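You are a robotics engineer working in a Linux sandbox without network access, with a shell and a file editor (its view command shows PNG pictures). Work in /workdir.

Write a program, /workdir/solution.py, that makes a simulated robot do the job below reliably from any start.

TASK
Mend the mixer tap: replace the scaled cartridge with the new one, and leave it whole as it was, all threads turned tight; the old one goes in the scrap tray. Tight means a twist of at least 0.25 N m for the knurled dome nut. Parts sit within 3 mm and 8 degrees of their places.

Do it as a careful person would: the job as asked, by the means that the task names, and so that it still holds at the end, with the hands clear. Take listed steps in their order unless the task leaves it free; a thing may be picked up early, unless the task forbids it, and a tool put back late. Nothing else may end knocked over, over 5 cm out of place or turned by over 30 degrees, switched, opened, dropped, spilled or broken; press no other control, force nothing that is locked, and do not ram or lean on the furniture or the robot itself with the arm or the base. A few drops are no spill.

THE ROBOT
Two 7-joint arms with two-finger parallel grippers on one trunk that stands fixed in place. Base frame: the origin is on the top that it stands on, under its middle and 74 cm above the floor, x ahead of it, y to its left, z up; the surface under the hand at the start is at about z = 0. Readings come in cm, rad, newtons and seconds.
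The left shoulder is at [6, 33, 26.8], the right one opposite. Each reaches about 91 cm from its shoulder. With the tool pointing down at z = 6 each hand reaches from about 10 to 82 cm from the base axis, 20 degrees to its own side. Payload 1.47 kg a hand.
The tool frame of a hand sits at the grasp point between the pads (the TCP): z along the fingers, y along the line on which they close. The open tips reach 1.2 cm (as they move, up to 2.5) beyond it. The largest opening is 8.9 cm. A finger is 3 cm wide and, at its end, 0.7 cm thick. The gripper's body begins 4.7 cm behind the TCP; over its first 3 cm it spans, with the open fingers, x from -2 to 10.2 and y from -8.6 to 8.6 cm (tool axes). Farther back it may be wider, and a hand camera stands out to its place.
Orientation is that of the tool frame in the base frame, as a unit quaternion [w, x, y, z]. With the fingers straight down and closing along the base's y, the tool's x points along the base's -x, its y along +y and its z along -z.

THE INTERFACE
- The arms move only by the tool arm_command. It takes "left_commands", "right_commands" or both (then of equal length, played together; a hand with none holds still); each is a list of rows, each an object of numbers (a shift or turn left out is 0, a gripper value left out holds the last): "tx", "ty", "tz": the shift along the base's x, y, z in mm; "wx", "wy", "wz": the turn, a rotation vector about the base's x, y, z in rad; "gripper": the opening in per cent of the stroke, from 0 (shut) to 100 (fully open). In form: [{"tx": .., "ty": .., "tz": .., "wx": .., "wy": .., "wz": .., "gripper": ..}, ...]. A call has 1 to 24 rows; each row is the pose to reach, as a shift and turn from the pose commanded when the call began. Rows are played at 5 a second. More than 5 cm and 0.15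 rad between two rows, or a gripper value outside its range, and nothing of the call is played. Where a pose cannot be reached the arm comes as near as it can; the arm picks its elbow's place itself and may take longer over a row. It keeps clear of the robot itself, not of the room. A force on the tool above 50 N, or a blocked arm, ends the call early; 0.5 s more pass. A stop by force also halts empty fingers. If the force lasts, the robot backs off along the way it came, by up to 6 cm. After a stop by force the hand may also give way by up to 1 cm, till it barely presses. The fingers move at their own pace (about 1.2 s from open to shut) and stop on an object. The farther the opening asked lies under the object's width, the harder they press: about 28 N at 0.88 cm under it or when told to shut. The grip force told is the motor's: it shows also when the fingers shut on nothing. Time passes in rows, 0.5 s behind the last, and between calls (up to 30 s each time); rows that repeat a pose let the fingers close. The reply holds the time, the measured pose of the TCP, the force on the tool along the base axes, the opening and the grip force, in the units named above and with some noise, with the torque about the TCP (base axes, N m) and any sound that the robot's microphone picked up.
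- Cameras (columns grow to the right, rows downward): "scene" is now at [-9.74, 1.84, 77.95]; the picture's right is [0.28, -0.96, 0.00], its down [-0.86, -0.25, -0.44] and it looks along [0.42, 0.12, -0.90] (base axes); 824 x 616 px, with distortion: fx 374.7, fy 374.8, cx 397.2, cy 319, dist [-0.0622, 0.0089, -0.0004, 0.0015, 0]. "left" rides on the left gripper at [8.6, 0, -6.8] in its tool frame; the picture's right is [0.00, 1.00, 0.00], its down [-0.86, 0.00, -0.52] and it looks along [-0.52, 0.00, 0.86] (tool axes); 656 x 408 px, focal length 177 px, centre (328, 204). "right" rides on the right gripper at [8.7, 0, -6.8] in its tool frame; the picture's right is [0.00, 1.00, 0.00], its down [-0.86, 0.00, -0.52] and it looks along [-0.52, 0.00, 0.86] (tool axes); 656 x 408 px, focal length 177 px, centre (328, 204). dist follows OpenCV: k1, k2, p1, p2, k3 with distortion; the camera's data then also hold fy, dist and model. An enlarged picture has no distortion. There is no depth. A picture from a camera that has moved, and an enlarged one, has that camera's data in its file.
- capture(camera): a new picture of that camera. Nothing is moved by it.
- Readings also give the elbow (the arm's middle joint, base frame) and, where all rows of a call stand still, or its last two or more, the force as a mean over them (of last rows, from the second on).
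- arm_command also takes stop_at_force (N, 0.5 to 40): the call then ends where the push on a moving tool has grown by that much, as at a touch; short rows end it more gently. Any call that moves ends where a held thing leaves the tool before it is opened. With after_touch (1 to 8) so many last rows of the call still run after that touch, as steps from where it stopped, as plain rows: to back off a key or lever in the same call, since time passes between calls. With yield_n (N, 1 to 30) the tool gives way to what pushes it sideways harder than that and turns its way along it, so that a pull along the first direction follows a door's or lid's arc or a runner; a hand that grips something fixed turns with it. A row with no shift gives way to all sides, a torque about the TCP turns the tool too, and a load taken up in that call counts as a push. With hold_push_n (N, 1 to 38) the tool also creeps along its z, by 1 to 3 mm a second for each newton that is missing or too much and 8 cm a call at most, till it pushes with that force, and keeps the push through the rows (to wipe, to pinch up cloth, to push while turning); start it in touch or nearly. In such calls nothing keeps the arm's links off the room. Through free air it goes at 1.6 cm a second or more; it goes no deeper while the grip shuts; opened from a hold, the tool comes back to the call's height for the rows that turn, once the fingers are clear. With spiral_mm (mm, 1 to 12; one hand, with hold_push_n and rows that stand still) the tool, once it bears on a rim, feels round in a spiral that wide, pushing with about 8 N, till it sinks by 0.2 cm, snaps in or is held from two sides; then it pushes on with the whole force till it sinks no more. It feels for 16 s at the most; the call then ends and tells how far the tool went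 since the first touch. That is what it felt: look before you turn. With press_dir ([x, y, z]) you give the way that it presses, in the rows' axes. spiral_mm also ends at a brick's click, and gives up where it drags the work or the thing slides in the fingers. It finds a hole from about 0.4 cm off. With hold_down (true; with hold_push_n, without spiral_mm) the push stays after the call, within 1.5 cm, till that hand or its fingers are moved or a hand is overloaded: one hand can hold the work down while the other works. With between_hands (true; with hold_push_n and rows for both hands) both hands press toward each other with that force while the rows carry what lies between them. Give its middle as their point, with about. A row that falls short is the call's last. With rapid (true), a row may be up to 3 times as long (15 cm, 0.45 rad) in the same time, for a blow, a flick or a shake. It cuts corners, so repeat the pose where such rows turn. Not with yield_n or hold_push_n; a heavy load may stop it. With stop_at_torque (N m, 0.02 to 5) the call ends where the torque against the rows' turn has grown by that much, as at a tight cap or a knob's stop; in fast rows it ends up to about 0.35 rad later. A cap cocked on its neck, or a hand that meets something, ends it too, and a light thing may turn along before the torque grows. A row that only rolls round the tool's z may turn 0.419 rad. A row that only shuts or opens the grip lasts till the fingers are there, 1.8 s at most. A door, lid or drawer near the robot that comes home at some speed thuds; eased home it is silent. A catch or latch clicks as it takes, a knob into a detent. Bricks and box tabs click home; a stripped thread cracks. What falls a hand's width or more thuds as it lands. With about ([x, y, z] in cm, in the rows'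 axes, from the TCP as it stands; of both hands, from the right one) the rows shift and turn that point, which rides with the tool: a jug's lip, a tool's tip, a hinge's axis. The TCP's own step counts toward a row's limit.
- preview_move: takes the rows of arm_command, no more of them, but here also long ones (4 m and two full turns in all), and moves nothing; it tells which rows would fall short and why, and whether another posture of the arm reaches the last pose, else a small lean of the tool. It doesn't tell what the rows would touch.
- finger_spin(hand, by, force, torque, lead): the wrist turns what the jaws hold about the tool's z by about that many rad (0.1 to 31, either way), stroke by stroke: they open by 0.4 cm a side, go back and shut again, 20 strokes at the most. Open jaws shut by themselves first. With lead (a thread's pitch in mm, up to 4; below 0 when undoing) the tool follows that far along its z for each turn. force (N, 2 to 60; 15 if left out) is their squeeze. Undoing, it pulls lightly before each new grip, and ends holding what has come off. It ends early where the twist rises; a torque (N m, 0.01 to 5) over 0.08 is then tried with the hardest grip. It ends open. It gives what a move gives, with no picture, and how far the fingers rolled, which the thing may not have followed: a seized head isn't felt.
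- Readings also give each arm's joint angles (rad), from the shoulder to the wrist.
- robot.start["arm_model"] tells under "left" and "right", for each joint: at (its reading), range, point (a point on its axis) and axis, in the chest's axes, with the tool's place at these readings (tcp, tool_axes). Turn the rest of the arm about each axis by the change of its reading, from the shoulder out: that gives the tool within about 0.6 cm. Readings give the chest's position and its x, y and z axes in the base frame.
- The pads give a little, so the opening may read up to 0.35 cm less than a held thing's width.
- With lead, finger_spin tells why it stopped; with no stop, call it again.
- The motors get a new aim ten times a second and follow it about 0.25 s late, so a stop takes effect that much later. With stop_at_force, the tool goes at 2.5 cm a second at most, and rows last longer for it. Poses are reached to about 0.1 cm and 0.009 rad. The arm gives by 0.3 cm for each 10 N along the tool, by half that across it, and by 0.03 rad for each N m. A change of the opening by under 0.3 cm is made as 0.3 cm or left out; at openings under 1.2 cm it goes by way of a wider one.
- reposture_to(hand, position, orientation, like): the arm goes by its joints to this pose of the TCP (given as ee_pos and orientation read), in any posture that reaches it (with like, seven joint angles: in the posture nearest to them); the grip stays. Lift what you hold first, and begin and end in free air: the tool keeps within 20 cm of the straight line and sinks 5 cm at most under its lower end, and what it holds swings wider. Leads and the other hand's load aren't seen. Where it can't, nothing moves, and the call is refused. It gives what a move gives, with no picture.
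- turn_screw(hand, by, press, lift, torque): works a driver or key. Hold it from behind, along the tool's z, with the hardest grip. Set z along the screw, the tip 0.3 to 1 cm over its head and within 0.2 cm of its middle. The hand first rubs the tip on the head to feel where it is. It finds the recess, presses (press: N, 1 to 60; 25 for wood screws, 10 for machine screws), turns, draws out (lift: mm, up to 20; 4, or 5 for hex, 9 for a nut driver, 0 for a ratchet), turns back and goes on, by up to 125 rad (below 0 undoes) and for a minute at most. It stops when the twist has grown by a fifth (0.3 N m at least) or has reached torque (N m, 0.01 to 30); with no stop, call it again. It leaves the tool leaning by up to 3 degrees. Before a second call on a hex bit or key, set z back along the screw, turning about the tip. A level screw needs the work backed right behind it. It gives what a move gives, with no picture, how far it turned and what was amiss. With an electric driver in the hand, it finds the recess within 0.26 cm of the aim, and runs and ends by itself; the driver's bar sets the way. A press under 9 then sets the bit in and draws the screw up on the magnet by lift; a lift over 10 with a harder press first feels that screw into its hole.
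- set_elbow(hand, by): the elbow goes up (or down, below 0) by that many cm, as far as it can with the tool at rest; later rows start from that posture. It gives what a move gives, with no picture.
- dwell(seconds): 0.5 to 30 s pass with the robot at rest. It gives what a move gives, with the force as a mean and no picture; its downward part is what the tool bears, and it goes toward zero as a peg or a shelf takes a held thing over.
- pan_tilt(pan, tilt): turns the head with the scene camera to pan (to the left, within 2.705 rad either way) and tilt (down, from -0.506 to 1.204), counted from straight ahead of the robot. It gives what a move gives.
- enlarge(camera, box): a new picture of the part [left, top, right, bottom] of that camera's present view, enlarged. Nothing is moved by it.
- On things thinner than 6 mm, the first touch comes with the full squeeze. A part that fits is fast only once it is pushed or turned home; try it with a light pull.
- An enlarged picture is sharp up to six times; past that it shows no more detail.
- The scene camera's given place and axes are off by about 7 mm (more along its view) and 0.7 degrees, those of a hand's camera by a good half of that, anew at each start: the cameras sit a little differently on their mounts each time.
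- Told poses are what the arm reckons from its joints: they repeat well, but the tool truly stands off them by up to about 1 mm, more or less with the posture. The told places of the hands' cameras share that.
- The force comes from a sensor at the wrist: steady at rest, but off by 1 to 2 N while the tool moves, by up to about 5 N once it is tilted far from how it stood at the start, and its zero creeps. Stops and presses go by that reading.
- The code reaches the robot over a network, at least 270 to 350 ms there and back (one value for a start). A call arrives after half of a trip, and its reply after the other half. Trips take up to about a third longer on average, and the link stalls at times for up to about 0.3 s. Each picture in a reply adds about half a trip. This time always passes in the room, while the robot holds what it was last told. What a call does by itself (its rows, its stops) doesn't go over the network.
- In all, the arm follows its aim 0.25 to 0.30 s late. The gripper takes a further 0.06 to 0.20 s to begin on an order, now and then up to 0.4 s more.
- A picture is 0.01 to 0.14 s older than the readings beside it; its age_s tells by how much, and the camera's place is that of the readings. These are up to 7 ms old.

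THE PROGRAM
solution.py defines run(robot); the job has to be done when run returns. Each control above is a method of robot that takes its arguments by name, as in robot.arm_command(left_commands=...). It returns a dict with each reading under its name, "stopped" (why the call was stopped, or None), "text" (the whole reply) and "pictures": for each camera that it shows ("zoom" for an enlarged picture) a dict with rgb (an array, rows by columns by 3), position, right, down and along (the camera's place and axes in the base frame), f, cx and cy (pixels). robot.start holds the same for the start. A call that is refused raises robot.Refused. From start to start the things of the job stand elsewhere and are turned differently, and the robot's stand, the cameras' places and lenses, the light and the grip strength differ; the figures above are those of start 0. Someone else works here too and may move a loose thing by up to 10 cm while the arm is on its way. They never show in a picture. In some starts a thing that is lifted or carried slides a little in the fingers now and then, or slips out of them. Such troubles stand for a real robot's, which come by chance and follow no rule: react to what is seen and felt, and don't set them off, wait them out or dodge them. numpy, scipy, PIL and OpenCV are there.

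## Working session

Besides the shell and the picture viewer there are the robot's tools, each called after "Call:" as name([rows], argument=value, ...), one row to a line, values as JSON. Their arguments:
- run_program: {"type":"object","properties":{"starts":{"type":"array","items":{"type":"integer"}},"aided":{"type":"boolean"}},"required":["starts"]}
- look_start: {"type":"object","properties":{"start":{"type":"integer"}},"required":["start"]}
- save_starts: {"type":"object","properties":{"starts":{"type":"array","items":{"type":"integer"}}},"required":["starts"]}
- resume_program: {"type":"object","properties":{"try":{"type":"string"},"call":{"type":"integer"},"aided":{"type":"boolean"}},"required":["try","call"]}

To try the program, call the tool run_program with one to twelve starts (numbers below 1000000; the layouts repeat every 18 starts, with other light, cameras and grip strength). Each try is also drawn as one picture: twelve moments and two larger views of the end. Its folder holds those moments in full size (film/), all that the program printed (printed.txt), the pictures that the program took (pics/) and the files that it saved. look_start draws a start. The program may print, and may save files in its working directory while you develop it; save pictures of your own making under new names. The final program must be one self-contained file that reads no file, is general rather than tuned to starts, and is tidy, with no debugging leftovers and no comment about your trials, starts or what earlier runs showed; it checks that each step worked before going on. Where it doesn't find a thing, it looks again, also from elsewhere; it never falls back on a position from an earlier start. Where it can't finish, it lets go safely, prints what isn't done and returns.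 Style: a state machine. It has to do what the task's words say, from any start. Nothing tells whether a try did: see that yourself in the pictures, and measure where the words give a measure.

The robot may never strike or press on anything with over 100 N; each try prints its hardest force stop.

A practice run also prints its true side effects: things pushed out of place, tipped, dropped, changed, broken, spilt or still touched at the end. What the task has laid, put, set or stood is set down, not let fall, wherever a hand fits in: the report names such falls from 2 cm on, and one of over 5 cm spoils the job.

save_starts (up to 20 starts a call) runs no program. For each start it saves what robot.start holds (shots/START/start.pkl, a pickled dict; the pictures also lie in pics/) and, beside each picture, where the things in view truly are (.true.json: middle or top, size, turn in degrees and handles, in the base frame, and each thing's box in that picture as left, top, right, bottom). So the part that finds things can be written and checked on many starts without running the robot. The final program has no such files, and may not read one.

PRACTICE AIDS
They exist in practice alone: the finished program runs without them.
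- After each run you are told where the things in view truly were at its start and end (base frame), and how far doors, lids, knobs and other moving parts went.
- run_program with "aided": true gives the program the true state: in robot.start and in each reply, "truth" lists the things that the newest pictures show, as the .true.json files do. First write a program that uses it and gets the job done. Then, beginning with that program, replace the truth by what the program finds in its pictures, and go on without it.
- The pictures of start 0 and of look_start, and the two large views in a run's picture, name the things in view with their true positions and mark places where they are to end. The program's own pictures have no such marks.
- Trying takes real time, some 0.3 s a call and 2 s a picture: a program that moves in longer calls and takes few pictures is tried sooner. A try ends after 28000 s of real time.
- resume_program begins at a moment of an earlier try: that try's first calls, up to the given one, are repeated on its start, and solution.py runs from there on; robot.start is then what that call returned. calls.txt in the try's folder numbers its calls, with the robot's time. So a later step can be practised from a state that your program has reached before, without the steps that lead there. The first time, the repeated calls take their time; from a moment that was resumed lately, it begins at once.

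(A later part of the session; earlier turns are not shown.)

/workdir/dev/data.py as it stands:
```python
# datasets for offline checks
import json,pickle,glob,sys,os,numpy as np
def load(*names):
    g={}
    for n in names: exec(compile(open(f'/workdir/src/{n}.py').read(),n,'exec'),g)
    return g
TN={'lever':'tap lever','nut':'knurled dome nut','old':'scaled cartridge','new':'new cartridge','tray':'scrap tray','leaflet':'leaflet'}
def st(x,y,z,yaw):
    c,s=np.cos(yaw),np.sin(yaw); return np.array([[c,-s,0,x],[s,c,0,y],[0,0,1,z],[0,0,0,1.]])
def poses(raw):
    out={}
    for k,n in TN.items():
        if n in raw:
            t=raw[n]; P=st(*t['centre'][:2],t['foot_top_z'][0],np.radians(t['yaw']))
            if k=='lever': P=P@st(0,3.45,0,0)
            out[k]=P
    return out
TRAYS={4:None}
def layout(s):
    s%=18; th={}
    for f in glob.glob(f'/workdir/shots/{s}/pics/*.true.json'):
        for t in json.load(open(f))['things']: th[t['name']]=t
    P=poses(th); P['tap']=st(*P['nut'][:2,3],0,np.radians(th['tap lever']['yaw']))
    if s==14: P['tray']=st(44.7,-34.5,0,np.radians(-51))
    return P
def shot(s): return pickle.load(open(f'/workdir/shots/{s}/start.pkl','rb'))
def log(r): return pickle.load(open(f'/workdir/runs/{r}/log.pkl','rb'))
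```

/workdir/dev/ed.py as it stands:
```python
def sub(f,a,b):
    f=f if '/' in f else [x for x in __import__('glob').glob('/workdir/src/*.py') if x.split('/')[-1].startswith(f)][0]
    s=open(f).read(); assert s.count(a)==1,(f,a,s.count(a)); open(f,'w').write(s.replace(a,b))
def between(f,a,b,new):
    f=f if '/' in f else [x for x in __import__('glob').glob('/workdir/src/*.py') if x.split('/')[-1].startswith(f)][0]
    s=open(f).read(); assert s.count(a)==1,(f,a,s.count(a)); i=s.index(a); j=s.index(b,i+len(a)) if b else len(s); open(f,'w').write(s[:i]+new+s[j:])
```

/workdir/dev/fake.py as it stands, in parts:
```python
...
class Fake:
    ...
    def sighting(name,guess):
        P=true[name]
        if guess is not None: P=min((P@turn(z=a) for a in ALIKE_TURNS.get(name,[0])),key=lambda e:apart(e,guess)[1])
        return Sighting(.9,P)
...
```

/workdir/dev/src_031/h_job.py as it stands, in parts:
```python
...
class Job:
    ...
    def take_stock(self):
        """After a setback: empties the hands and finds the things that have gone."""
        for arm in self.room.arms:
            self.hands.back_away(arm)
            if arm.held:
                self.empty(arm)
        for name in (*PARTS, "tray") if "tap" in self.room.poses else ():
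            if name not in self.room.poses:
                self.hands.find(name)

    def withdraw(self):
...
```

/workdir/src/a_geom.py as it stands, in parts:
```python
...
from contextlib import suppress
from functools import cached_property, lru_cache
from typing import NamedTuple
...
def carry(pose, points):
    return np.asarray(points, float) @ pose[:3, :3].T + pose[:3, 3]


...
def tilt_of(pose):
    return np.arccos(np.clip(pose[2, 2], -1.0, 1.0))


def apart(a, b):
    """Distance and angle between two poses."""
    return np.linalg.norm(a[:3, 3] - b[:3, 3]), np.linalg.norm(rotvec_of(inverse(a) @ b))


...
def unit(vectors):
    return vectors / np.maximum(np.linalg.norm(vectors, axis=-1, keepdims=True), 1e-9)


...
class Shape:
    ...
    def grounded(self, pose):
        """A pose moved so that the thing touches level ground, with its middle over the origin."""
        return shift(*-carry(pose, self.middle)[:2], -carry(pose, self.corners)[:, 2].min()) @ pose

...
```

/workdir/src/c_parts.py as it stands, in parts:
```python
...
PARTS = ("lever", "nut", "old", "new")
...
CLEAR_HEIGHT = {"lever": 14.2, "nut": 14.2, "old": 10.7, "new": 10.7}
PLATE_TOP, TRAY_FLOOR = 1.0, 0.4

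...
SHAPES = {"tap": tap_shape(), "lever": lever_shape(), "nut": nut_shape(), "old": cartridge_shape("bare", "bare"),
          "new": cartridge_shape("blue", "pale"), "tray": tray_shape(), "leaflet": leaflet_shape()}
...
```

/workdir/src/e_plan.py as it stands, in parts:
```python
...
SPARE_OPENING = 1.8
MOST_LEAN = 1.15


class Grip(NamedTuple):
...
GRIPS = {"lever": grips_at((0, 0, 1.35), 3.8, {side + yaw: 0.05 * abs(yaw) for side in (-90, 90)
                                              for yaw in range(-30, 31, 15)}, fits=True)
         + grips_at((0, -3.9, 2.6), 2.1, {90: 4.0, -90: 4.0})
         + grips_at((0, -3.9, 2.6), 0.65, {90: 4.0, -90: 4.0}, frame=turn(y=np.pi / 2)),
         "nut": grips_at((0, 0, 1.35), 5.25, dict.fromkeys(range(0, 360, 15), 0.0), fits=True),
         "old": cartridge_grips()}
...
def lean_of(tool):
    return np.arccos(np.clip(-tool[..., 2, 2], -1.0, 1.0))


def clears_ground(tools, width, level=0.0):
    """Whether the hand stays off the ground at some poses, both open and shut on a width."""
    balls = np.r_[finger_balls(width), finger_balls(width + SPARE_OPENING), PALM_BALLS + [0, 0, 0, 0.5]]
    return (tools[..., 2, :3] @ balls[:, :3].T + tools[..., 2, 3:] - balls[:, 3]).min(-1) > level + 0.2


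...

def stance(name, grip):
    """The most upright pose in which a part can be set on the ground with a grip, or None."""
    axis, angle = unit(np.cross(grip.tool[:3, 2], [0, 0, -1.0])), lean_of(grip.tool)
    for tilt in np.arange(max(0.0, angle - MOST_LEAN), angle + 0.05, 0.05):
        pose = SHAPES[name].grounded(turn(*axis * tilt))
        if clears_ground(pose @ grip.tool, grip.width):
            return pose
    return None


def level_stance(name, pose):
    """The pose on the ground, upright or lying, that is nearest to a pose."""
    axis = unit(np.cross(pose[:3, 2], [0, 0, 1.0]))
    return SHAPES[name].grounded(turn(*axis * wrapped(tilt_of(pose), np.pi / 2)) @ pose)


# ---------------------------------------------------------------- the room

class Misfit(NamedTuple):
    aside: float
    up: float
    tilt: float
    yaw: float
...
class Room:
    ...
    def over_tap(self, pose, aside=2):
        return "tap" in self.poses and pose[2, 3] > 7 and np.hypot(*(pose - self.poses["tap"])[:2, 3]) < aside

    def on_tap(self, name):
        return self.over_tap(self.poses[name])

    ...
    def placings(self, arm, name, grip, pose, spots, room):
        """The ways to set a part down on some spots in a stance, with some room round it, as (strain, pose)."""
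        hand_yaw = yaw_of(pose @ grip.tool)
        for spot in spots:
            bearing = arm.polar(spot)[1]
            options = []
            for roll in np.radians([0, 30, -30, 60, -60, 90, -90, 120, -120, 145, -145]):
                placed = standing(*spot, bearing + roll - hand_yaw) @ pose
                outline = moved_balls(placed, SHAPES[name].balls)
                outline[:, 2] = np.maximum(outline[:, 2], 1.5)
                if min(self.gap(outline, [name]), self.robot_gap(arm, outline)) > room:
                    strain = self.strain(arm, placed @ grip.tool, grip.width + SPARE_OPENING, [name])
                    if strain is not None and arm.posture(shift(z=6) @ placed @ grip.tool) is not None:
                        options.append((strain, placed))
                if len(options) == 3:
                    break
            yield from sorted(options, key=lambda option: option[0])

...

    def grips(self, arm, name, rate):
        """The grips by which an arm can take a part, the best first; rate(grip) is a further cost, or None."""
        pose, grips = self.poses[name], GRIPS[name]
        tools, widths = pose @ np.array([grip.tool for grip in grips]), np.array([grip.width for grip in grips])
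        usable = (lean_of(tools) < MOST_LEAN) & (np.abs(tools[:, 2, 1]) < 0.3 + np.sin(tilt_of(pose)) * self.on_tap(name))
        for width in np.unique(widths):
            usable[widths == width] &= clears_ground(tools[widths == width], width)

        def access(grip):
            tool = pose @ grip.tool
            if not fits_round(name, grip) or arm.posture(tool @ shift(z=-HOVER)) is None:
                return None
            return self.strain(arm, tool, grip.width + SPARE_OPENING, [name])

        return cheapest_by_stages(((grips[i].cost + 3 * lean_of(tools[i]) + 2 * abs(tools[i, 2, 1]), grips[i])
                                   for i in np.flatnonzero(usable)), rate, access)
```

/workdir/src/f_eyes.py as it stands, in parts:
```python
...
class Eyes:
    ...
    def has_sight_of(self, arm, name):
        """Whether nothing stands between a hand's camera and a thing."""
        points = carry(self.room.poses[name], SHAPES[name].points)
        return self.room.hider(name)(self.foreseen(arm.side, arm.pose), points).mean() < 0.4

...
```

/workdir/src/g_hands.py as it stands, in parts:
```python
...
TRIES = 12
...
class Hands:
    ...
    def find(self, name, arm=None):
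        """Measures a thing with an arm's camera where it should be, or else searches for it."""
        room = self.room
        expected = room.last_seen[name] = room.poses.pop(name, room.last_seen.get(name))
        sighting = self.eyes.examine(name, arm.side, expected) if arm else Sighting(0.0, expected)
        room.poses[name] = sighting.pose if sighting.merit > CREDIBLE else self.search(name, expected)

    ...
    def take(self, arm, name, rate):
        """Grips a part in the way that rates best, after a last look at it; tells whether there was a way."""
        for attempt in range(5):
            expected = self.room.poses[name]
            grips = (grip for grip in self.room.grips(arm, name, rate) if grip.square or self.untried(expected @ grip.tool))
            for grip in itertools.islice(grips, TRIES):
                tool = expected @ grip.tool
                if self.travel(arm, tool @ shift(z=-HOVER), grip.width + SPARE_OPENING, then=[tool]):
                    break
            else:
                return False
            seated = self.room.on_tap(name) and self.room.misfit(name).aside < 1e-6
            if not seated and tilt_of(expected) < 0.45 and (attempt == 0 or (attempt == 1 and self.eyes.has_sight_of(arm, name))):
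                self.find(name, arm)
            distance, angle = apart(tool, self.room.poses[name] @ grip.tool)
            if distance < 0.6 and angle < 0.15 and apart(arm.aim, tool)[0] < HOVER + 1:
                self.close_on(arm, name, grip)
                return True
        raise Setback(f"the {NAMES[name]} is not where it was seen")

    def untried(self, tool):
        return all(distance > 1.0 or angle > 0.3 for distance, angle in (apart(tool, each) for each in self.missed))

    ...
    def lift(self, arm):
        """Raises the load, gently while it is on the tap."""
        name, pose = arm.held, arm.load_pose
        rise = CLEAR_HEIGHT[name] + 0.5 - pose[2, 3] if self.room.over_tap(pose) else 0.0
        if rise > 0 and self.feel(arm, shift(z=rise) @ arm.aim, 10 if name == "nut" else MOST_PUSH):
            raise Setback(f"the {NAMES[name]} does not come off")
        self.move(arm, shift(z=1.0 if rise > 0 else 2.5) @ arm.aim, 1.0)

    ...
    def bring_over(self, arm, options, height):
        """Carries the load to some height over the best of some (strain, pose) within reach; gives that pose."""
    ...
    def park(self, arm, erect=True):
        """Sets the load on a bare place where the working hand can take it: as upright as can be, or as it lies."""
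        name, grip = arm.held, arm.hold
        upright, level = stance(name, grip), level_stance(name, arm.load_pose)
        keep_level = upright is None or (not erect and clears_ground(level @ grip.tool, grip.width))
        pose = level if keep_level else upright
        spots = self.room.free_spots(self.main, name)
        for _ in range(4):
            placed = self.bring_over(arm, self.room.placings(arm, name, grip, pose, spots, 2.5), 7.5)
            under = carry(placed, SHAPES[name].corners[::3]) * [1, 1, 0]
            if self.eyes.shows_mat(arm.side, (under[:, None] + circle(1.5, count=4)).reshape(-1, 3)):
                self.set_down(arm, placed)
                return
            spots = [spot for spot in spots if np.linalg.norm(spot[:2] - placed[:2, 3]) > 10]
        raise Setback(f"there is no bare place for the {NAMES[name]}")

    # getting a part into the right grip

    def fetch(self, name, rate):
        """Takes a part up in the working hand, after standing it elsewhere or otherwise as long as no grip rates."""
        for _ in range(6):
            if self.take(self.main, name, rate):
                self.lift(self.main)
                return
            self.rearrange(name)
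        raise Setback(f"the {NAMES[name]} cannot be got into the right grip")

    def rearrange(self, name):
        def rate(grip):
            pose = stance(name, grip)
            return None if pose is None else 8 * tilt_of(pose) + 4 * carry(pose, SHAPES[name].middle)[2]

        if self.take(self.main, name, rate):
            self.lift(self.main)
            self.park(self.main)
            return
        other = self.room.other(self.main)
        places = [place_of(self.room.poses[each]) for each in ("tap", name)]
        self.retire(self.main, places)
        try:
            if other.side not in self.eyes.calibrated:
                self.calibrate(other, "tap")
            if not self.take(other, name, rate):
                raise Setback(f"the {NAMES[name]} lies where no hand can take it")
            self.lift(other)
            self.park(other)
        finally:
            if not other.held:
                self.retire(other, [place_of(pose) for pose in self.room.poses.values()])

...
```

```bash
cd /workdir/dev; cat build.sh; echo ------; cat hooks.py; echo ------; cat fake.py; echo ------; cat fuzz.py
```

```text
#!/bin/sh
# build.sh [extra dev files...]
cd /workdir; cat src/*.py "$@" > solution.py; python -m py_compile solution.py && rm -rf __pycache__
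------


# ---- dev hooks
import pickle, traceback, time
np.set_printoptions(precision=2, suppress=True, linewidth=190, legacy='1.25')
LOG, TRUTH, NOW, CAP = [], {}, [0.0], [1500]
TN = {'lever': 'tap lever', 'nut': 'knurled dome nut', 'old': 'scaled cartridge', 'new': 'new cartridge', 'tray': 'scrap tray', 'leaflet': 'leaflet'}
def say(*a): print(f"[{len(LOG)} t{NOW[0]:.0f}]", *a)
def packed(r):
    return {**r, 'pictures': {k: {**p, 'rgb': cv2.imencode('.png', p['rgb'])[1]} for k, p in r['pictures'].items()}}
def note(r):
    NOW[0] = r.get('t', NOW[0])
    if r['pictures']:
        TRUTH.clear(); TRUTH.update({t['name']: t for t in r.get('truth', [])})
def off(name, P):
    t = TRUTH.get(TN.get(name))
    if P is None: return ''
    txt = f"at {place_of(P)} yaw {np.degrees(yaw_of(P)):.0f} tilt {np.degrees(tilt_of(P)):.0f}"
    if t is None: return txt
    c = carry(P, SHAPES[name].corners); mid = (c.min(0) + c.max(0)) / 2 if t.get('tilt', 0) > 3 else carry(P, SHAPES[name].middle)
    d = np.r_[mid[:2] - t['centre'][:2], c[:, 2].min() - t['foot_top_z'][0]]
    dy = np.degrees(wrapped(yaw_of(P) - np.radians(t['yaw']), PERIOD.get(name, np.pi)))
    return txt + f" | err {d} {dy:.0f}deg truetilt {t.get('tilt')}" + (' BAD' if np.abs(d).max() > 0.3 and name != 'leaflet' else '')
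def wrap(cls, name, after=None, before=None):
    old = getattr(cls, name)
    def new(s, *a, **k):
        if before: before(s, *a, **k)
        r = old(s, *a, **k)
        if after: after(r, s, *a, **k)
        return r
    setattr(cls, name, new)
def after_call(r, s, name, **a):
    LOG.append((name, a, packed(r))); note(r)
    if NOW[0] > CAP[0]: raise RuntimeError('dev time cap')
    heard = [l for l in r['text'].splitlines() if l.startswith('heard')]
    side = a.get('hand') or ('left' if 'left_commands' in a else 'right')
    if name == 'preview_move' and 'fall short' in r['text']: say('   preview:', r['text'].splitlines()[0][:170])
    elif r.get('stopped') or heard:
        say('   ', name, side, 'stopped:', r.get('stopped'), heard, 'p', r.get(side + '_ee_pos'), 'F', r.get(side + '_ft_force'), 'w', r.get(side + '_grip_width'))
wrap(Link, 'call', after_call)
SEEN = []
def record(kind):
    def f(s, *a):
        SEEN.append((kind, len(LOG), [x.side if isinstance(x, Arm) else x for x in a], dict(s.room.poses), {x.side: (x.held, x.hold and tuple(x.hold)) for x in s.room.arms}, dict(s.corrections), list(s.link.pictures)))
    return f
for _n in ('examine', 'measure_load', 'seek'): wrap(Eyes, _n, before=record(_n))
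wrap(Eyes, 'examine', lambda r, s, n, c, g: say(f"  examine {n} {c} merit {r.merit:.2f}", off(n, r.pose)))
wrap(Eyes, 'seek', lambda r, s, n, g: say(f"  seek {n} merit {r.merit:.2f}"))
wrap(Eyes, 'measure_load', lambda r, s, a: say(f"  load {a.held} seen {r}", off(a.held, a.load_pose)))
wrap(Eyes, 'shows_mat', lambda r, s, *a: r or say("  NO MAT"))
wrap(Eyes, 'calibrate', lambda r, s, side, sh, shots: say(f"  calibrated {side} {len(shots)} tap {place_of(r)} {np.degrees(yaw_of(r)):.1f}", TRUTH.get(TN['nut'], {}).get('centre'), TRUTH.get(TN['lever'], {}).get('yaw'), place_of(s.corrections[side]), np.degrees(rotvec_of(s.corrections[side]))))
wrap(Hands, 'close_on', lambda r, s, a, n, g: say(f" {a.side} took {n} lean {np.degrees(lean_of(a.pose)):.0f} roll {a.roll(a.pose):.1f} w {a.opening} square {g.square}"))
wrap(Hands, 'lower', lambda r, s, a, p, f: say(f"  lowered {a.held} to {place_of(p)} left {r:.2f}"))
wrap(Hands, 'press', lambda r, s, a, e: say(f"  pressed to {place_of(a.pose)}"))
wrap(Strokes, 'roll', lambda r, s, g, step, **k: s.arm.held and say(f"   stroke done {s.done:.2f} of {s.first:.1f}..{s.last:.1f} turned {s.turned:.2f} M {s.arm.reading('moment')} F {s.arm.force} j {s.arm.reading('joint angles')[2::2]}"))
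for _n in [*STEPS, 'take_stock', 'withdraw']: wrap(Job, _n, before=lambda s, _n=_n: say('==', _n, f'cpu {time.process_time():.0f}'))
def run(robot):
    LOG.append(('start', {}, packed(robot.start))); note(robot.start)
    try: main(robot)
    except Exception: print(traceback.format_exc()[-1500:])
    finally:
        say('END', f'cpu {time.process_time():.0f}'); pickle.dump(LOG, open('log.pkl', 'wb')); pickle.dump(SEEN, open('seen.pkl', 'wb')); print('\n' * 1500)
def main(robot): Job(robot).run()
------
# kinematic stand-in for the robot: checks planning and job logic offline (vision = truth)
import sys,time,copy,traceback; sys.path.insert(0,'/workdir/dev')
import vis; from vis import *
G=Job.run.__globals__
class Fake:
    class Refused(Exception): pass
    def __init__(s,n,verbose=False):
        s.start=shot(n); s.now={k:v for k,v in s.start.items()}; l=StillLink(s.start); s.model={a:Arm(l,a) for a in('left','right')}
        s.cmd={a:m.pose for a,m in s.model.items()}; s.t=0; s.calls=Counter(); s.verbose=verbose
        lay=layout(n); s.true={k:lay[k] for k in('tap','tray','new','leaflet') if k in lay}
        if 'tray' not in s.true: s.true['tray']={4:standing(25,3,0,.3),9:standing(40,-45,0,.3),15:standing(20,0,0,.3)}[n%18]
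        for k in('old','nut','lever'): s.true[k]=s.true['tap']@shift(z=SEAT_HEIGHT[k])
        s.true['whole']=s.true['tap']; s.mingap=99
    def reply(s,text='',stopped=None): return {**s.now,'t':s.t,'text':text,'stopped':stopped,'pictures':{}}
    def poses(s,side,rows):
        out=[]
        for r in rows:
            P=turn(r['wx'],r['wy'],r['wz'])@s.cmd[side]; P[:3,3]=s.cmd[side][:3,3]+np.array([r['tx'],r['ty'],r['tz']])/10; out.append(P)
        return out
    def set(s,side,P):
        s.cmd[side]=P; s.now[side+'_ee_pos']=list(P[:3,3]); s.now[side+'_orientation']=list(np.roll(Rotation.from_matrix(P[:3,:3]).as_quat(),1))
        j=s.model[side].posture(P)
        if j is not None: s.now[side+'_joint angles']=list(j)
    def arm_command(s,left_commands=None,right_commands=None,**o):
        side='left' if left_commands else 'right'; rows=left_commands or right_commands; ps=s.poses(side,rows); s.t+=.2*len(rows)+.8
        for a,b in zip([s.cmd[side]]+ps,ps):
            d,an=apart(a,b)
            if d>5 or an>(.419 if abs(a[2,2]-b[2,2])<1e-3 and d<.1 else .15): raise s.Refused(f'row too long {d:.1f} {an:.2f}')
        j=np.array(s.now[side+'_joint angles']); m=s.model[side]
        for P in ps:
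            for _ in range(3): j=m.nearer(j,P)[0]
            if hasattr(s,'room') and s.room.mat.limits.any(): s.mingap=min(s.mingap,s.room.link_gap(m,j))
            s.calls['swivel']=max(s.calls['swivel'],round(abs(j[2]),2))
        s.set(side,ps[-1]); s.now[side+'_joint angles']=list(j); s.calls['moves']+=1
        if 'gripper' in rows[-1]: s.now[side+'_grip_width']=rows[-1]['gripper']*STROKE/100 or s.width
        return s.reply()
    def preview_move(s,left_commands=None,right_commands=None):
        side='left' if left_commands else 'right'; ps=s.poses(side,left_commands or right_commands); s.t+=.3
        old=G['ROLL_LIMIT']; G['ROLL_LIMIT']=3.0; bad=[p for p in ps[::2]+ps[-1:] if apart(p,s.model[side].rest_tool)[0]>12 and s.model[side].posture(p) is None]; G['ROLL_LIMIT']=old
        if bad and s.verbose: print('      preview short',place_of(bad[0]))
        s.calls['short']+=bool(bad)
        return s.reply('fall short' if bad else 'ok')
    def reposture_to(s,hand,like,**k): s.t+=1; s.calls['rep']+=1; s.now[hand+'_joint angles']=like; return s.reply()
    def dwell(s,seconds): return s.reply()
    def pan_tilt(s,**k): return s.reply()
def install(job,fake,events):
    room,eyes,hands=job.room,job.eyes,job.hands; true=fake.true; fake.room=room
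    def sighting(name,guess):
        P=true[name]
        if guess is not None: P=min((P@turn(z=a) for a in ALIKE_TURNS.get(name,[0])),key=lambda e:apart(e,guess)[1])
        return Sighting(.9,P)
    eyes.wide=lambda c:View(fake.start['pictures'][c]); eyes.close_up=lambda *a:None
    eyes.examine=lambda n,c,g:sighting(n,g) if apart(true[n],g)[0]<4 else Sighting(0,g); eyes.seek=lambda n,g,d:sighting(n,g)
    eyes.shows_mat=lambda *a:True; eyes.measure_load=lambda a:True
    eyes.calibrate=lambda side,sh,shots:(eyes.calibrated.add(side),fake.calls.update(shots=len(shots)),true['tap'])[2]
    close_on=hands.close_on
    def close(arm,name,grip):
        fake.width=grip.width; close_on(arm,name,grip); fake.width=0
        if fake.verbose: print(f'   {fake.t:.0f} {arm.side} takes {name} at',place_of(true[name]),'tilt',round(np.degrees(tilt_of(true[name]))),'lean',round(np.degrees(lean_of(arm.pose))),'roll',round(arm.roll(arm.pose),1),'w',grip.width)
    hands.close_on=close
    def feel(arm,goal,force,step=.3):
        down=arm.held and goal[2,3]<arm.aim[2,3]-.5
        arm.line(shift(z=1.0)@goal if down else goal,step); return bool(down) or force==3
    hands.feel=feel; hands.press=lambda arm,enough:job.link.sounds.append('heard: snap')
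    def und(s): fake.calls[f'range{s.way} {s.last-s.first:.1f}']=round(s.arm.roll(s.axis),1); s.roll(s.last,.4); fake.width=5.25; s.grip_anew(); fake.width=0; return .5
    G['Strokes'].undo=G['Strokes'].tighten=und
    release=hands.release
    def rel(arm):
        n=arm.held; P=arm.load_pose
        if not room.over_tap(P):
            t=np.degrees(tilt_of(P)); m=carry(P,SHAPES[n].middle); z=room.ground([m],n)[0,2]
            if t<35: Q=turn(z=yaw_of(P))
            elif n=='lever': Q=min(TOPPLED[n],key=lambda r:apart(r,P)[1])
            else: Q=level_stance(n,P)
            P=shift(*m[:2],z)@SHAPES[n].grounded(Q@shift(*-np.zeros(3)))
        true[n]=P; release(arm); fake.calls['puts']+=1
        if fake.verbose: print(f'   {fake.t:.0f} puts {n} at',place_of(P),'tilt',round(np.degrees(tilt_of(arm.aim@inverse(np.eye(4))))),round(np.degrees(tilt_of(P))))
    hands.release=rel
    for state,f in events.items():
        def wrap(state=state,f=f,old=getattr(job,state),done=[]):
            if not done: done.append(1); f(job,fake)
            return old()
        setattr(job,state,wrap)
def play(n,events={},verbose=False):
    fake=Fake(n,verbose); fake.width=0; job=Job(fake); install(job,fake,events); t0=time.time(); out=[]
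    G['print']=lambda *a:(out.append(' '.join(map(str,a))),verbose and print(*a))
    try: job.run()
    except Exception: out.append(traceback.format_exc()[-900:])
    print(n,job.arm.side,'idle',place_of(job.room.other(job.arm).pose),job.room.other(job.arm).reading('joint angles')[:3],f'gap {fake.mingap:.1f} sim {fake.t:.0f}s cpu {time.time()-t0:.0f}s',dict(fake.calls),out[:3],out[3:][-1:],flush=True)
    return job,fake
if __name__=='__main__':
    for n in map(int,sys.argv[1:]): play(n,verbose=len(sys.argv)<4)
------
# fuzz.py mode first count : random drops / moved things in the kinematic fake; mode = topple | upright | moved
import sys
from fake import *
from multiprocessing import Pool
KEYS=[('remove_lever','lever'),('remove_nut','nut'),('scrap_old','old'),('fit_cartridge','new'),('fit_nut','nut'),('fit_lever','lever')]
def free(job,fake,name,P):
    room=job.room; b=moved_balls(P,SHAPES[name].balls)+[0,0,.05,0]
    keep=room.poses; room.poses={k:v for k,v in fake.true.items() if k!='whole'}
    ok=room.gap(b,[name])>0 and min(ball_gap(b,a.foot) for a in room.arms)>0 and min((s.distance(b[:,:3])).min() for s in CAMERA_MAST)>0 and room.mat.margin(b[:,:3]).min()>0
    room.poses=keep; return ok
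def land(job,fake,name,at,rng,toppled,sd=4):
    for _ in range(2000):
        p=at+np.r_[rng.normal(size=2)*sd,0]; rests=TOPPLED[name] if toppled else UPRIGHT[name]; R=rests[rng.integers(len(rests))]
        if name=='nut' and toppled and rng.uniform()<.6: R=rests[0]
        P=shift(*job.room.ground([p],name)[0])@turn(z=rng.uniform(0,6.28))@R
        if free(job,fake,name,P): return P
        sd*=1.003
def one(a):
    mode,seed,verbose=a; rng=np.random.default_rng(seed); n=seed%18
    fake=Fake(n,verbose); fake.width=0; job=Job(fake); install(job,fake,{}); out=[]; S={'state':None,'way':0,'armed':True}
    G['print']=lambda *a:(out.append(' '.join(map(str,a))),verbose and print(*a))
    key=KEYS[rng.integers(6)]; limit=rng.uniform(3,16) if KEYS.index(key)<3 else rng.uniform(4,25); info=[]
    for st in STEPS:
        def w(st=st,old=getattr(job,st)):
            if S['state']!=st: S['way']=0
            S['state']=st
            if mode=='moved' and S['armed'] and st==key[0]:
                S['armed']=False; name={'remove_lever':'tray','remove_nut':'new','scrap_old':'tray'}.get(st,key[1]); P0=fake.true[name]
                for _ in range(500):
                    an=rng.uniform(0,6.28); P=shift(*rng.uniform(4,10)*np.array([np.cos(an),np.sin(an),0]))@P0@turn(z=rng.uniform(-.5,.5))
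                    if free(job,fake,name,P) and job.room.ground([place_of(P)],name)[0,2]==0: fake.true[name]=P; break
                info.append((name,place_of(fake.true[name]).round(1)))
            return old()
        setattr(job,st,w)
    for arm in job.room.arms:
        def play(poses,opening=None,arm=arm,old=arm.play,**o):
            if mode!='moved' and S['armed'] and (S['state'],arm.held)==key and not o and opening is None:
                last=arm.aim
                for i,p in enumerate(poses):
                    S['way']+=apart(p,last)[0]; last=p
                    if S['way']>limit:
                        S['armed']=False; old(poses[:i+1]); name=arm.held
                        P=fake.true[name]=land(job,fake,name,place_of(arm.load_pose),rng,mode=='topple')
                        m=carry(P,SHAPES[name].middle)
                        info.append((key,'tilt',round(np.degrees(tilt_of(P))),'tap',carry(inverse(fake.true['tap']),m)[:2].round(1),'foot',round(min(a.polar(m)[0] for a in job.room.arms),1),'leaf',round(SHAPES['leaflet'].gap(carry(inverse(fake.true['leaflet']),m[None]),np.zeros(1),30),1)))
                        if verbose: print('DROP',info)
                        fake.now[arm.side+'_grip_width']=0; return 'the held thing left the tool'
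            return old(poses,opening,**o)
        arm.play=play
    t0=time.time()
    try: job.run()
    except Exception: out.append(traceback.format_exc()[-900:])
    ok='The tap is mended.' in out[-1]
    return ok,f"{seed} L{n} {'ok' if ok else 'FAIL'} {info} gap {fake.mingap:.1f} sim {fake.t:.0f} cpu {time.time()-t0:.0f} puts {fake.calls['puts']} sw {fake.calls['swivel']} short {fake.calls['short']} "+('' if ok and len(out)<4 else str(list(Counter(o.split(': ')[-1] for o in out).items()))),fake.mingap
if __name__=='__main__':
    mode,first,count=sys.argv[1],int(sys.argv[2]),int(sys.argv[3])
    if count==1: print(one((mode,first,True))[1])
    else:
        with Pool(2) as p:
            R=[]
            for r in p.imap_unordered(one,[(mode,s,False) for s in range(first,first+count)]):
                R.append(r)
                if not r[0] or r[2]<.5 or '[(\'' in r[1][-200:] and 'Setback' in r[1]: print(r[1],flush=True)
        open(f'fuzz_{mode}.txt','w').write('\n'.join(r[1] for r in R)); print(mode,sum(r[0] for r in R),'of',len(R))
```

```bash
cd /workdir/dev; cat x21.py; echo ------; cat x22.py; echo ------; cat x23.py; echo -----; cat q7.py; echo ----; cat ed.py; cat pr.sh; echo; cat mc.py
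```

```text
# staged drops: lets go of parts on purpose while they are carried, to practise the recovery
CAP[0] = 2600
PLAN, WAY = {}, {'left': 0.0, 'state': None}
_play, _close = Arm.play, Hands.close_on
def close_on(s, arm, name, grip):
    _close(s, arm, name, grip); WAY['left'] = 0.0
Hands.close_on = close_on
def play(arm, poses, opening=None, **options):
    limit = PLAN.get((WAY['state'], arm.held))
    if limit is not None and not options and opening is None:
        way, last = WAY['left'], arm.aim
        for i, pose in enumerate(poses):
            way += apart(pose, last)[0]; last = pose
            if way > limit:
                del PLAN[WAY['state'], arm.held]
                _play(arm, poses[:i] + [poses[i]]); say('DROP', arm.held, place_of(arm.load_pose))
                _play(arm, [arm.aim], arm.opening + 2.5); _play(arm, [arm.aim] * 2); _play(arm, [arm.aim], 0)
                return 'the held thing left the tool'
        WAY['left'] = way
    return _play(arm, poses, opening, **options)
Arm.play = play
for _n in STEPS: wrap(Job, _n, before=lambda s, _n=_n: WAY.update(state=_n))
def main(robot):
    rng = np.random.default_rng(int(robot.start['pictures']['scene']['rgb'].sum()) + SEED)
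    keys = [('remove_lever', 'lever'), ('remove_nut', 'nut'), ('scrap_old', 'old'), ('fit_cartridge', 'new'), ('fit_nut', 'nut'), ('fit_lever', 'lever')]
    for k in rng.choice(6, 3, replace=False): PLAN[keys[k]] = rng.uniform(3, 14) if k < 3 else rng.uniform(6, 25)
    say('plan', PLAN)
    Job(robot).run()
SEED = 0
------

# staged toppling: lays parts over on purpose, to practise standing them up again
CAP[0] = 1500
TILTS = {'lever back': turn(x=-2.05), 'lever side': turn(y=1.15), 'lever side2': turn(y=-1.15), 'nut back': turn(x=2.25), 'nut side': turn(x=1.55), 'new side': turn(x=1.3), 'new side2': turn(y=1.3)}
def topple(job, kind, rng):
    hands, room, arm = job.hands, job.room, job.arm
    name = kind.split()[0]; target = SHAPES[name].grounded(TILTS[kind])
    def pose_for(grip):
        for h in np.arange(0.5, 10, .5):
            pose = shift(z=h) @ target
            if lean_of(pose @ grip.tool) < 1.25 and clears_ground(shift(z=-0.5) @ pose @ grip.tool, grip.width): return pose
    def rate(grip):
        p = pose_for(grip)
        return None if p is None else carry(p, SHAPES[name].middle)[2] + 3 * lean_of(p @ grip.tool) + rng.uniform(0, 2)
    if not hands.take(arm, name, rate): say('cannot topple', kind); return
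    hands.lift(arm)
    options = [p for _, p in itertools.islice(room.placings(arm, name, arm.hold, pose_for(arm.hold), room.free_spots(arm, name), 5), 20)]
    placed = hands.bring_over(arm, [(0, options[i]) for i in rng.permutation(len(options))], 7.5)
    hands.move(arm, placed @ arm.hold.tool); hands.release(arm); say('TOPPLED', kind, off(name, room.poses[name]))
    room.last_seen[name] = room.poses.pop(name)
def erect(job, name):
    for visit in range(5):
        try:
            job.take_stock()
            job.hands.fetch(name, lambda grip: next(job.room.seatings(job.arm, name, grip), [None])[0] if grip.square else None)
            say('ERECTED', name); job.hands.park(job.arm); return
        except Setback as e: say('Setback', e)
    say('FAILED', name)
def main(robot):
    rng = np.random.default_rng(int(robot.start['pictures']['scene']['rgb'].sum()) + SEED)
    job = Job(robot); job.survey(); job.measure_tap(); job.remove_lever()
    kinds = [str(k) for k in rng.permutation(KINDS)]; say('plan', kinds)
    for kind in kinds:
        try:
            job.take_stock()
            if kind.startswith('nut'): job.remove_nut()
            topple(job, kind, rng)
        except Setback as e: say('Setback in topple', e)
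        erect(job, kind.split()[0])
    job.withdraw()
SEED, KINDS = 0, ['lever back', 'lever side', 'nut back', 'new side', 'new side2']
------

# staged drops over the tap: samples how parts come to rest, and practises the recovery
CAP[0] = 2100
def truth_of(job, name):
    for cam in (job.arm.side, 'scene'):
        job.link.pictures.pop(cam, None); job.eyes.wide(cam)
        if TN[name] in TRUTH: return TRUTH[TN[name]]
def views(job):
    tap, arm = job.room.poses['tap'], job.arm; points = carry(tap, np.r_[circle(8, 0, 8), circle(5, 15, 8)] + [0, -2, 0]); first = len(LOG)
    for roll in (-1.9, -0.6, 0.6, 1.9):
        if job.hands.go_look(arm, points, roll + np.array([0, 0.3, -0.3]), [4, 0, 27]):
            job.eyes.close_up(arm.side, points, 2.0); SEEN.append(('view', len(LOG) - 1, [arm.side], dict(job.room.poses), {}, dict(job.eyes.corrections), []))
    say('VIEWS', first, len(LOG))
def get(job, name):
    for visit in range(4):
        try:
            job.take_stock()
            job.hands.fetch(name, lambda grip: next(job.room.seatings(job.arm, name, grip), [None])[0] if grip.square else None)
            return True
        except Setback as e: say('Setback', e)
    say('FAILED', name)
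def drop(job, name, rng):
    room, arm, hands = job.room, job.arm, job.hands
    r, a = rng.uniform(0, 5.5), rng.uniform(0, 6.28); h = CLEAR_HEIGHT[name] - SEAT_HEIGHT[name] + rng.uniform(1.5, 4.5)
    options = [(s, shift(r * np.cos(a), r * np.sin(a), h) @ p @ turn(z=rng.normal() * 0.3)) for s, p in room.seatings(arm, name, arm.hold)]
    hands.bring_over(arm, options, 0.0); at = arm.load_pose
    arm.grip(arm.opening + rng.choice([0.35, 0.7])); arm.play([arm.aim] * 3); arm.grip(0)
    room.last_seen[name], arm.held, arm.hold = at, None, None; job.link.call('dwell', seconds=2.0)
    if arm.opening > 0.4: arm.grip(arm.opening + 2); say('still between the fingers'); hands.move(arm, shift(z=4) @ arm.aim)
    t = truth_of(job, name); rel = t and carry(inverse(room.poses['tap']), t['centre'])
    say('DROP', name, carry(inverse(room.poses['tap']), place_of(at)), '->', rel, t and (t.get('tilt'), t['foot_top_z'], round(t['yaw'] - np.degrees(yaw_of(room.poses['tap'])))))
    if t is None or np.hypot(*rel[:2]) < 13: views(job)
_outlooks = Hands.outlooks
Hands.outlooks = lambda s, near: itertools.islice(_outlooks(s, near), 4 if 'tap' in s.room.poses else 99)
def main(robot):
    rng = np.random.default_rng(int(robot.start['pictures']['scene']['rgb'].sum()) + SEED)
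    job = Job(robot); job.survey(); job.measure_tap(); first = rng.choice(3, p=FIRST); say('first', first)
    for k, name in enumerate(('lever', 'nut', 'old')):
        if name == 'nut':
            job.take_nut_to_turn(); Strokes(job.hands, 1).undo(); job.hands.lift(job.arm)
        elif not get(job, name): return
        for _ in range(0 if k < first else 3 if k < 2 else 9):
            try: drop(job, name, rng)
            except Setback as e: say('Setback in drop', e)
            if not get(job, name): return
            say('RECOVERED', name)
        job.hands.park(job.arm)
    job.withdraw()
SEED, FIRST = 0, [0.45, 0.35, 0.2]
-----
from fake import *
G.update(CAP=[0],say=lambda *a:print(*a),off=lambda n,P:place_of(P),LOG=[],SEEN=[],TRUTH={},TN={'lever':1,'nut':2,'old':3})
exec(open(sys.argv[1]).read(),G)
fake=Fake(int(sys.argv[2]),False); fake.width=0; job=Job(fake); install(job,fake,{}); G['Job']=lambda r:job
G['main'](fake)
----
def sub(f,a,b):
    f=f if '/' in f else [x for x in __import__('glob').glob('/workdir/src/*.py') if x.split('/')[-1].startswith(f)][0]
    s=open(f).read(); assert s.count(a)==1,(f,a,s.count(a)); open(f,'w').write(s.replace(a,b))
def between(f,a,b,new):
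    f=f if '/' in f else [x for x in __import__('glob').glob('/workdir/src/*.py') if x.split('/')[-1].startswith(f)][0]
    s=open(f).read(); assert s.count(a)==1,(f,a,s.count(a)); i=s.index(a); j=s.index(b,i+len(a)) if b else len(s); open(f,'w').write(s[:i]+new+s[j:])
#!/bin/sh
# pr.sh RUNDIR [grep pattern]
grep -v '^$' /workdir/runs/$1/printed.txt | sed -e 's/stopped in row \([0-9]*\) ([a-z]* hand): /row \1: /' -e 's/the force on the tool changed by as much as was asked.*tool got/TOUCH/' -e 's/; the commanded pose is now the measured one//' -e 's/arm_command //' -e 's/ \[\] / /' | grep -E "${2:-.}" | cut -c1-200

# mc.py name count : share of dropped poses for which some arm has a grip
import sys
from fake import *
from multiprocessing import Pool
def setup(n):
    fake=Fake(n); fake.width=0; job=Job(fake); install(job,fake,{}); G['print']=lambda *a:None
    job.survey(); job.measure_tap(); return job,fake
def sample(job,name,rng,kinds=None):
    room=job.room; tap=place_of(room.poses['tap'])
    end={'old':place_of(room.poses['tray']),'new':place_of(room.poses['new'])}.get(name)
    if end is None: end=job.spot
    while True:
        p=tap+rng.uniform()*(end-tap)+np.r_[rng.normal(size=2)*6,0]
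        rests=kinds or TOPPLED[name]; R=rests[rng.integers(len(rests))]
        if name=='nut' and rng.uniform()<.6: R=rests[0]
        P=shift(*room.ground([p],name)[0])@turn(z=rng.uniform(0,6.28))@R
        b=moved_balls(P,SHAPES[name].balls); b2=b+[0,0,.05,0]
        if room.gap(b2,PARTS[:3]+(name,))>0 and min(ball_gap(b,a.foot) for a in room.arms)>0 and min((s.distance(b[:,:3])).min() for s in CAMERA_MAST)>0 and room.mat.margin(p)>1: return P
def has(room,arm,name):
    def rate(grip):
        pose=stance(name,grip); return None if pose is None else 8*tilt_of(pose)+4*carry(pose,SHAPES[name].middle)[2]
    o=room.other(arm); o.balls=lambda o=o:o.foot
    try:
        g=next(iter(room.grips(arm,name,rate)),None)
        return g and (round(np.degrees(tilt_of(stance(name,g)))),g.width)
    finally: del o.balls
def one(a):
    n,name,count=a; job,fake=setup(n); room=job.room; job.spot=room.free_spots(job.arm,'lever')[0]; rng=np.random.default_rng(n); out=[]
    for k in ('lever','nut','old'): room.poses.pop(k)
    keep=dict(room.poses)
    for _ in range(count):
        room.poses=dict(keep); P=sample(job,name,rng); room.poses[name]=P
        r=has(room,job.arm,name); r2=None if r else has(room,room.other(job.arm),name)
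        m=carry(P,SHAPES[name].middle)
        out.append((n,round(np.degrees(tilt_of(P))),r,r2,round(min(a.polar(m)[0] for a in room.arms),1),carry(inverse(room.poses['tap']),m).round(1),round(room.gap(np.r_[m,0][None],['tap',name]),1),P))
    return out
if __name__=='__main__':
    for name in sys.argv[1].split(','):
        with Pool(2) as p: R=sum(p.map(one,[(n,name,int(sys.argv[2])) for n in range(18)]),[])
        pickle.dump(R,open(f'mc_{name}.pkl','wb'))
        print(name,len(R),'main',sum(bool(r[2]) for r in R),'other',sum(bool(r[3]) for r in R),'none',sum(not(r[2] or r[3]) for r in R))
        print(sorted(Counter((r[1],(r[2] or r[3])[0]//15*15,(r[2] or r[3])[1]) for r in R if r[2] or r[3]).items()))
        print([(r[0],r[1],r[4],tuple(r[5][:2]),r[6]) for r in R if not(r[2] or r[3])][:int(sys.argv[3]) if len(sys.argv)>3 else 14])
```

```bash
cd /workdir/dev
python - <<'E'
from ed import *
between('c_parts','def stance(name, grip):','def level_stance','''def stance(name, grip):
    """The most upright pose on the ground from which a part in a grip rights itself or lies still; or None."""
    tilts, axis = np.radians(np.arange(0, 181, 3)), unit(np.cross(grip.tool[:3, 2], [0, 0, -1.0]))
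    poses = np.tile(np.eye(4), (len(tilts), 1, 1))
    poses[:, :3, :3] = Rotation.from_rotvec(np.outer(tilts, axis)).as_matrix()
    poses[:, 2, 3] = -(poses[:, 2, :3] @ SHAPES[name].corners.T).min(1)
    heights, tools = poses[:, 2] @ [*MASS_CENTRE[name], 1], poses @ grip.tool
    rights_itself = np.logical_and.accumulate((np.gradient(heights, tilts) > 0.3) | (tilts < 0.45)) & (tilts < LYING)
    lies_still = heights <= ndimage.minimum_filter1d(heights, 3)
    good = (rights_itself | lies_still) & (lean_of(tools) < MOST_LEAN) & clears_ground(tools, grip.width)
    return SHAPES[name].grounded(poses[good.argmax()]) if good.any() else None


def righting_cost(name, grip):
    """How far a part is from standing when it is let go from a grip; None if it cannot be set down so."""
    pose = stance(name, grip)
    if pose is None:
        return None
    return 6 * tilt_of(pose) + carry(pose, MASS_CENTRE[name])[2] + 15 * (tilt_of(pose) > LYING)


''')
sub('c_parts','MOST_LEAN = 1.15\n','MOST_LEAN = 1.15\nLYING = 1.5\n')
sub('c_parts','PLATE_TOP, TRAY_FLOOR','MASS_CENTRE = {"lever": (0, -1.3, 1.6), "nut": (0, 0, 1.3), "old": (0, 0, 2.0), "new": (0, 0, 2.0)}\nPLATE_TOP, TRAY_FLOOR')
sub('e_plan','''                if len(options) == 3:
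                    break
            yield from sorted(options, key=lambda option: option[0])''','''            yield from sorted(options, key=lambda option: option[0])[:3]''')
sub('e_plan','''    def grips(self, arm, name, rate):
        """The grips by which an arm can take a part, the best first; rate(grip) is a further cost, or None."""
        pose, grips = self.poses[name], GRIPS[name]
''','''    def grips(self, arm, name, pose, rate):
        """The grips by which an arm can take a part at a pose, the best first; rate(grip) is a further cost, or None."""
        grips, askew = GRIPS[name], 0.3 + np.sin(tilt_of(pose)) * self.over_tap(pose, 6)
''')
sub('e_plan',"(np.abs(tools[:, 2, 1]) < 0.3 + np.sin(tilt_of(pose)) * self.on_tap(name))","(np.abs(tools[:, 2, 1]) < askew)")
sub('g_hands','''            grips = (grip for grip in self.room.grips(arm, name, rate) if grip.square or self.untried(expected @ grip.tool))
            for grip in itertools.islice(grips, TRIES):
''','''            grips = self.room.grips(arm, name, expected, rate)
            for grip in itertools.islice((each for each in grips if self.untried(expected, each)), TRIES):
''')
sub('g_hands','''            if not seated and tilt_of(expected) < 0.45 and (attempt == 0 or (attempt == 1 and self.eyes.has_sight_of(arm, name))):
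                self.find(name, arm)
''','''            worth_a_look = attempt == 0 or (attempt == 1 and self.eyes.has_sight_of(arm, name))
            if worth_a_look and not seated and tilt_of(expected) < 0.45:
                self.find(name, arm)
''')
between('g_hands','    def untried(self, tool):','    def close_on','''    def untried(self, pose, grip):
        """Whether a grip is a square one, or unlike those that have missed."""
        offsets = (apart(pose @ grip.tool, tool) for tool in self.missed)
        return grip.square or all(distance > 1.0 or angle > 0.3 for distance, angle in offsets)

''')
sub('g_hands','''        for _ in range(4):
            placed = self.bring_over(arm, self.room.placings(arm, name, grip, pose, spots, 2.5), 7.5)
''','''        for _ in range(4):
            options = self.room.placings(arm, name, grip, pose, spots, 2.5)
            placed = self.bring_over(arm, ((strain + self.outlay(name, each), each) for strain, each in options), 7.5)
''')
sub('g_hands','''    # getting a part into the right grip

''','''    # getting a part into the right grip

    def outlay(self, name, pose):
        """What it would cost the working hand to right a part that is left lying at a pose."""
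        if tilt_of(pose) < LYING:
            return 0.0
        grip = next(self.room.grips(self.main, name, pose, partial(righting_cost, name)), None)
        return 50.0 if grip is None else righting_cost(name, grip)

''')
between('g_hands','''    def rearrange(self, name):
''','        if self.take(self.main, name, rate):\n            self.lift(self.main)\n            self.park','''    def rearrange(self, name):
        rate = partial(righting_cost, name)
''')
sub('a_geom','cached_property, lru_cache','cached_property, lru_cache, partial')
sub('h_job','''        for name in (*PARTS, "tray") if "tap" in self.room.poses else ():
            if name not in self.room.poses:
                self.hands.find(name)
''','''        for name in (*PARTS, "tray") if "tap" in self.room.poses else ():
            if name not in self.room.poses:
                self.hands.find(name)
''')
sub('/workdir/dev/fake.py',"eyes.seek=lambda n,g,d:sighting(n,g)","eyes.seek=lambda n,g:sighting(n,g)")
E
sed -n 1,40p vis.py; ls ../runs | grep -c .; ls ../runs | grep 030
```

```text
import sys,time; sys.path.insert(0,'/workdir/dev')
from data import *
globals().update(load(*[os.path.basename(f)[:-3] for f in sorted(glob.glob('/workdir/src/*.py'))]))
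np.set_printoptions(precision=2,suppress=True,linewidth=190,legacy='1.25')
class StillLink:
    def __init__(s,start): s.now=start; s.pictures=dict(start['pictures']); s.sounds=[]
def world(start):
    l=StillLink(start); arms=[Arm(l,s) for s in ('right','left')]; room=Room(arms); return l,room,Eyes(l,room)
def draw(view,items,hidden=lambda v,p:np.zeros(len(p),bool),k=1.0,text=''):
    im=cv2.resize(np.ascontiguousarray(view.rgb[...,::-1]),None,fx=k,fy=k,interpolation=cv2.INTER_CUBIC)
    for n,P in items:
        sh=SHAPES[n] if isinstance(n,str) else n
        p,t=sh.edges(carry(inverse(P),view.eye)); p=carry(P,p); t=t@P[:3,:3].T
        if not len(p): continue
        ok=~hidden(view,p)
        for u in view.project(p[ok]): cv2.circle(im,tuple(np.round(((u+.5)*k-.5)*16).astype(int).clip(-30000,30000)),int(16*1.2),(0,255,255),-1,cv2.LINE_AA,4)
    cv2.putText(im,text,(3,16),cv2.FONT_HERSHEY_SIMPLEX,0.6,(255,0,255),2)
    return im
def sheet(ims,cols,out='/workdir/dev/m.png',w=None):
    w=w or ims[0].shape[1]; ims=[cv2.resize(i,(w,int(w*i.shape[0]/i.shape[1])),interpolation=cv2.INTER_AREA) for i in ims]
    h=max(i.shape[0] for i in ims); ims=[np.pad(i,((0,h-i.shape[0]),(0,0),(0,0))) for i in ims]
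    while len(ims)%cols: ims.append(np.zeros_like(ims[0]))
    cv2.imwrite(out,np.vstack([np.hstack(ims[k:k+cols]) for k in range(0,len(ims),cols)]))
def err(n,P,T):
    d=min((inverse(T)@P@turn(z=a) for a in ALIKE_TURNS.get(n,[0,np.pi] if n=='tray' else [0])),key=lambda d:np.linalg.norm(rotvec_of(d)))
    return f"{carry(P,SHAPES[n].middle)-carry(T,SHAPES[n].middle)}{np.degrees(rotvec_of(d)).round(0)}"
103
030_start1
030_start11
030_start12
030_start13
030_start16
030_start17
030_start2
030_start3
030_start4
030_start6
030_start8
030_start9Traceback (most recent call last):
  File "<stdin>", line 2, in <module>
  File "/workdir/dev/ed.py", line 6, in between
    s=open(f).read(); assert s.count(a)==1,(f,a,s.count(a)); i=s.index(a); j=s.index(b,i+len(a)) if b else len(s); open(f,'w').write(s[:i]+new+s[j:])
                             ^^^^^^^^^^^^^
AssertionError: ('/workdir/src/c_parts.py', 'def stance(name, grip):', 0)
```

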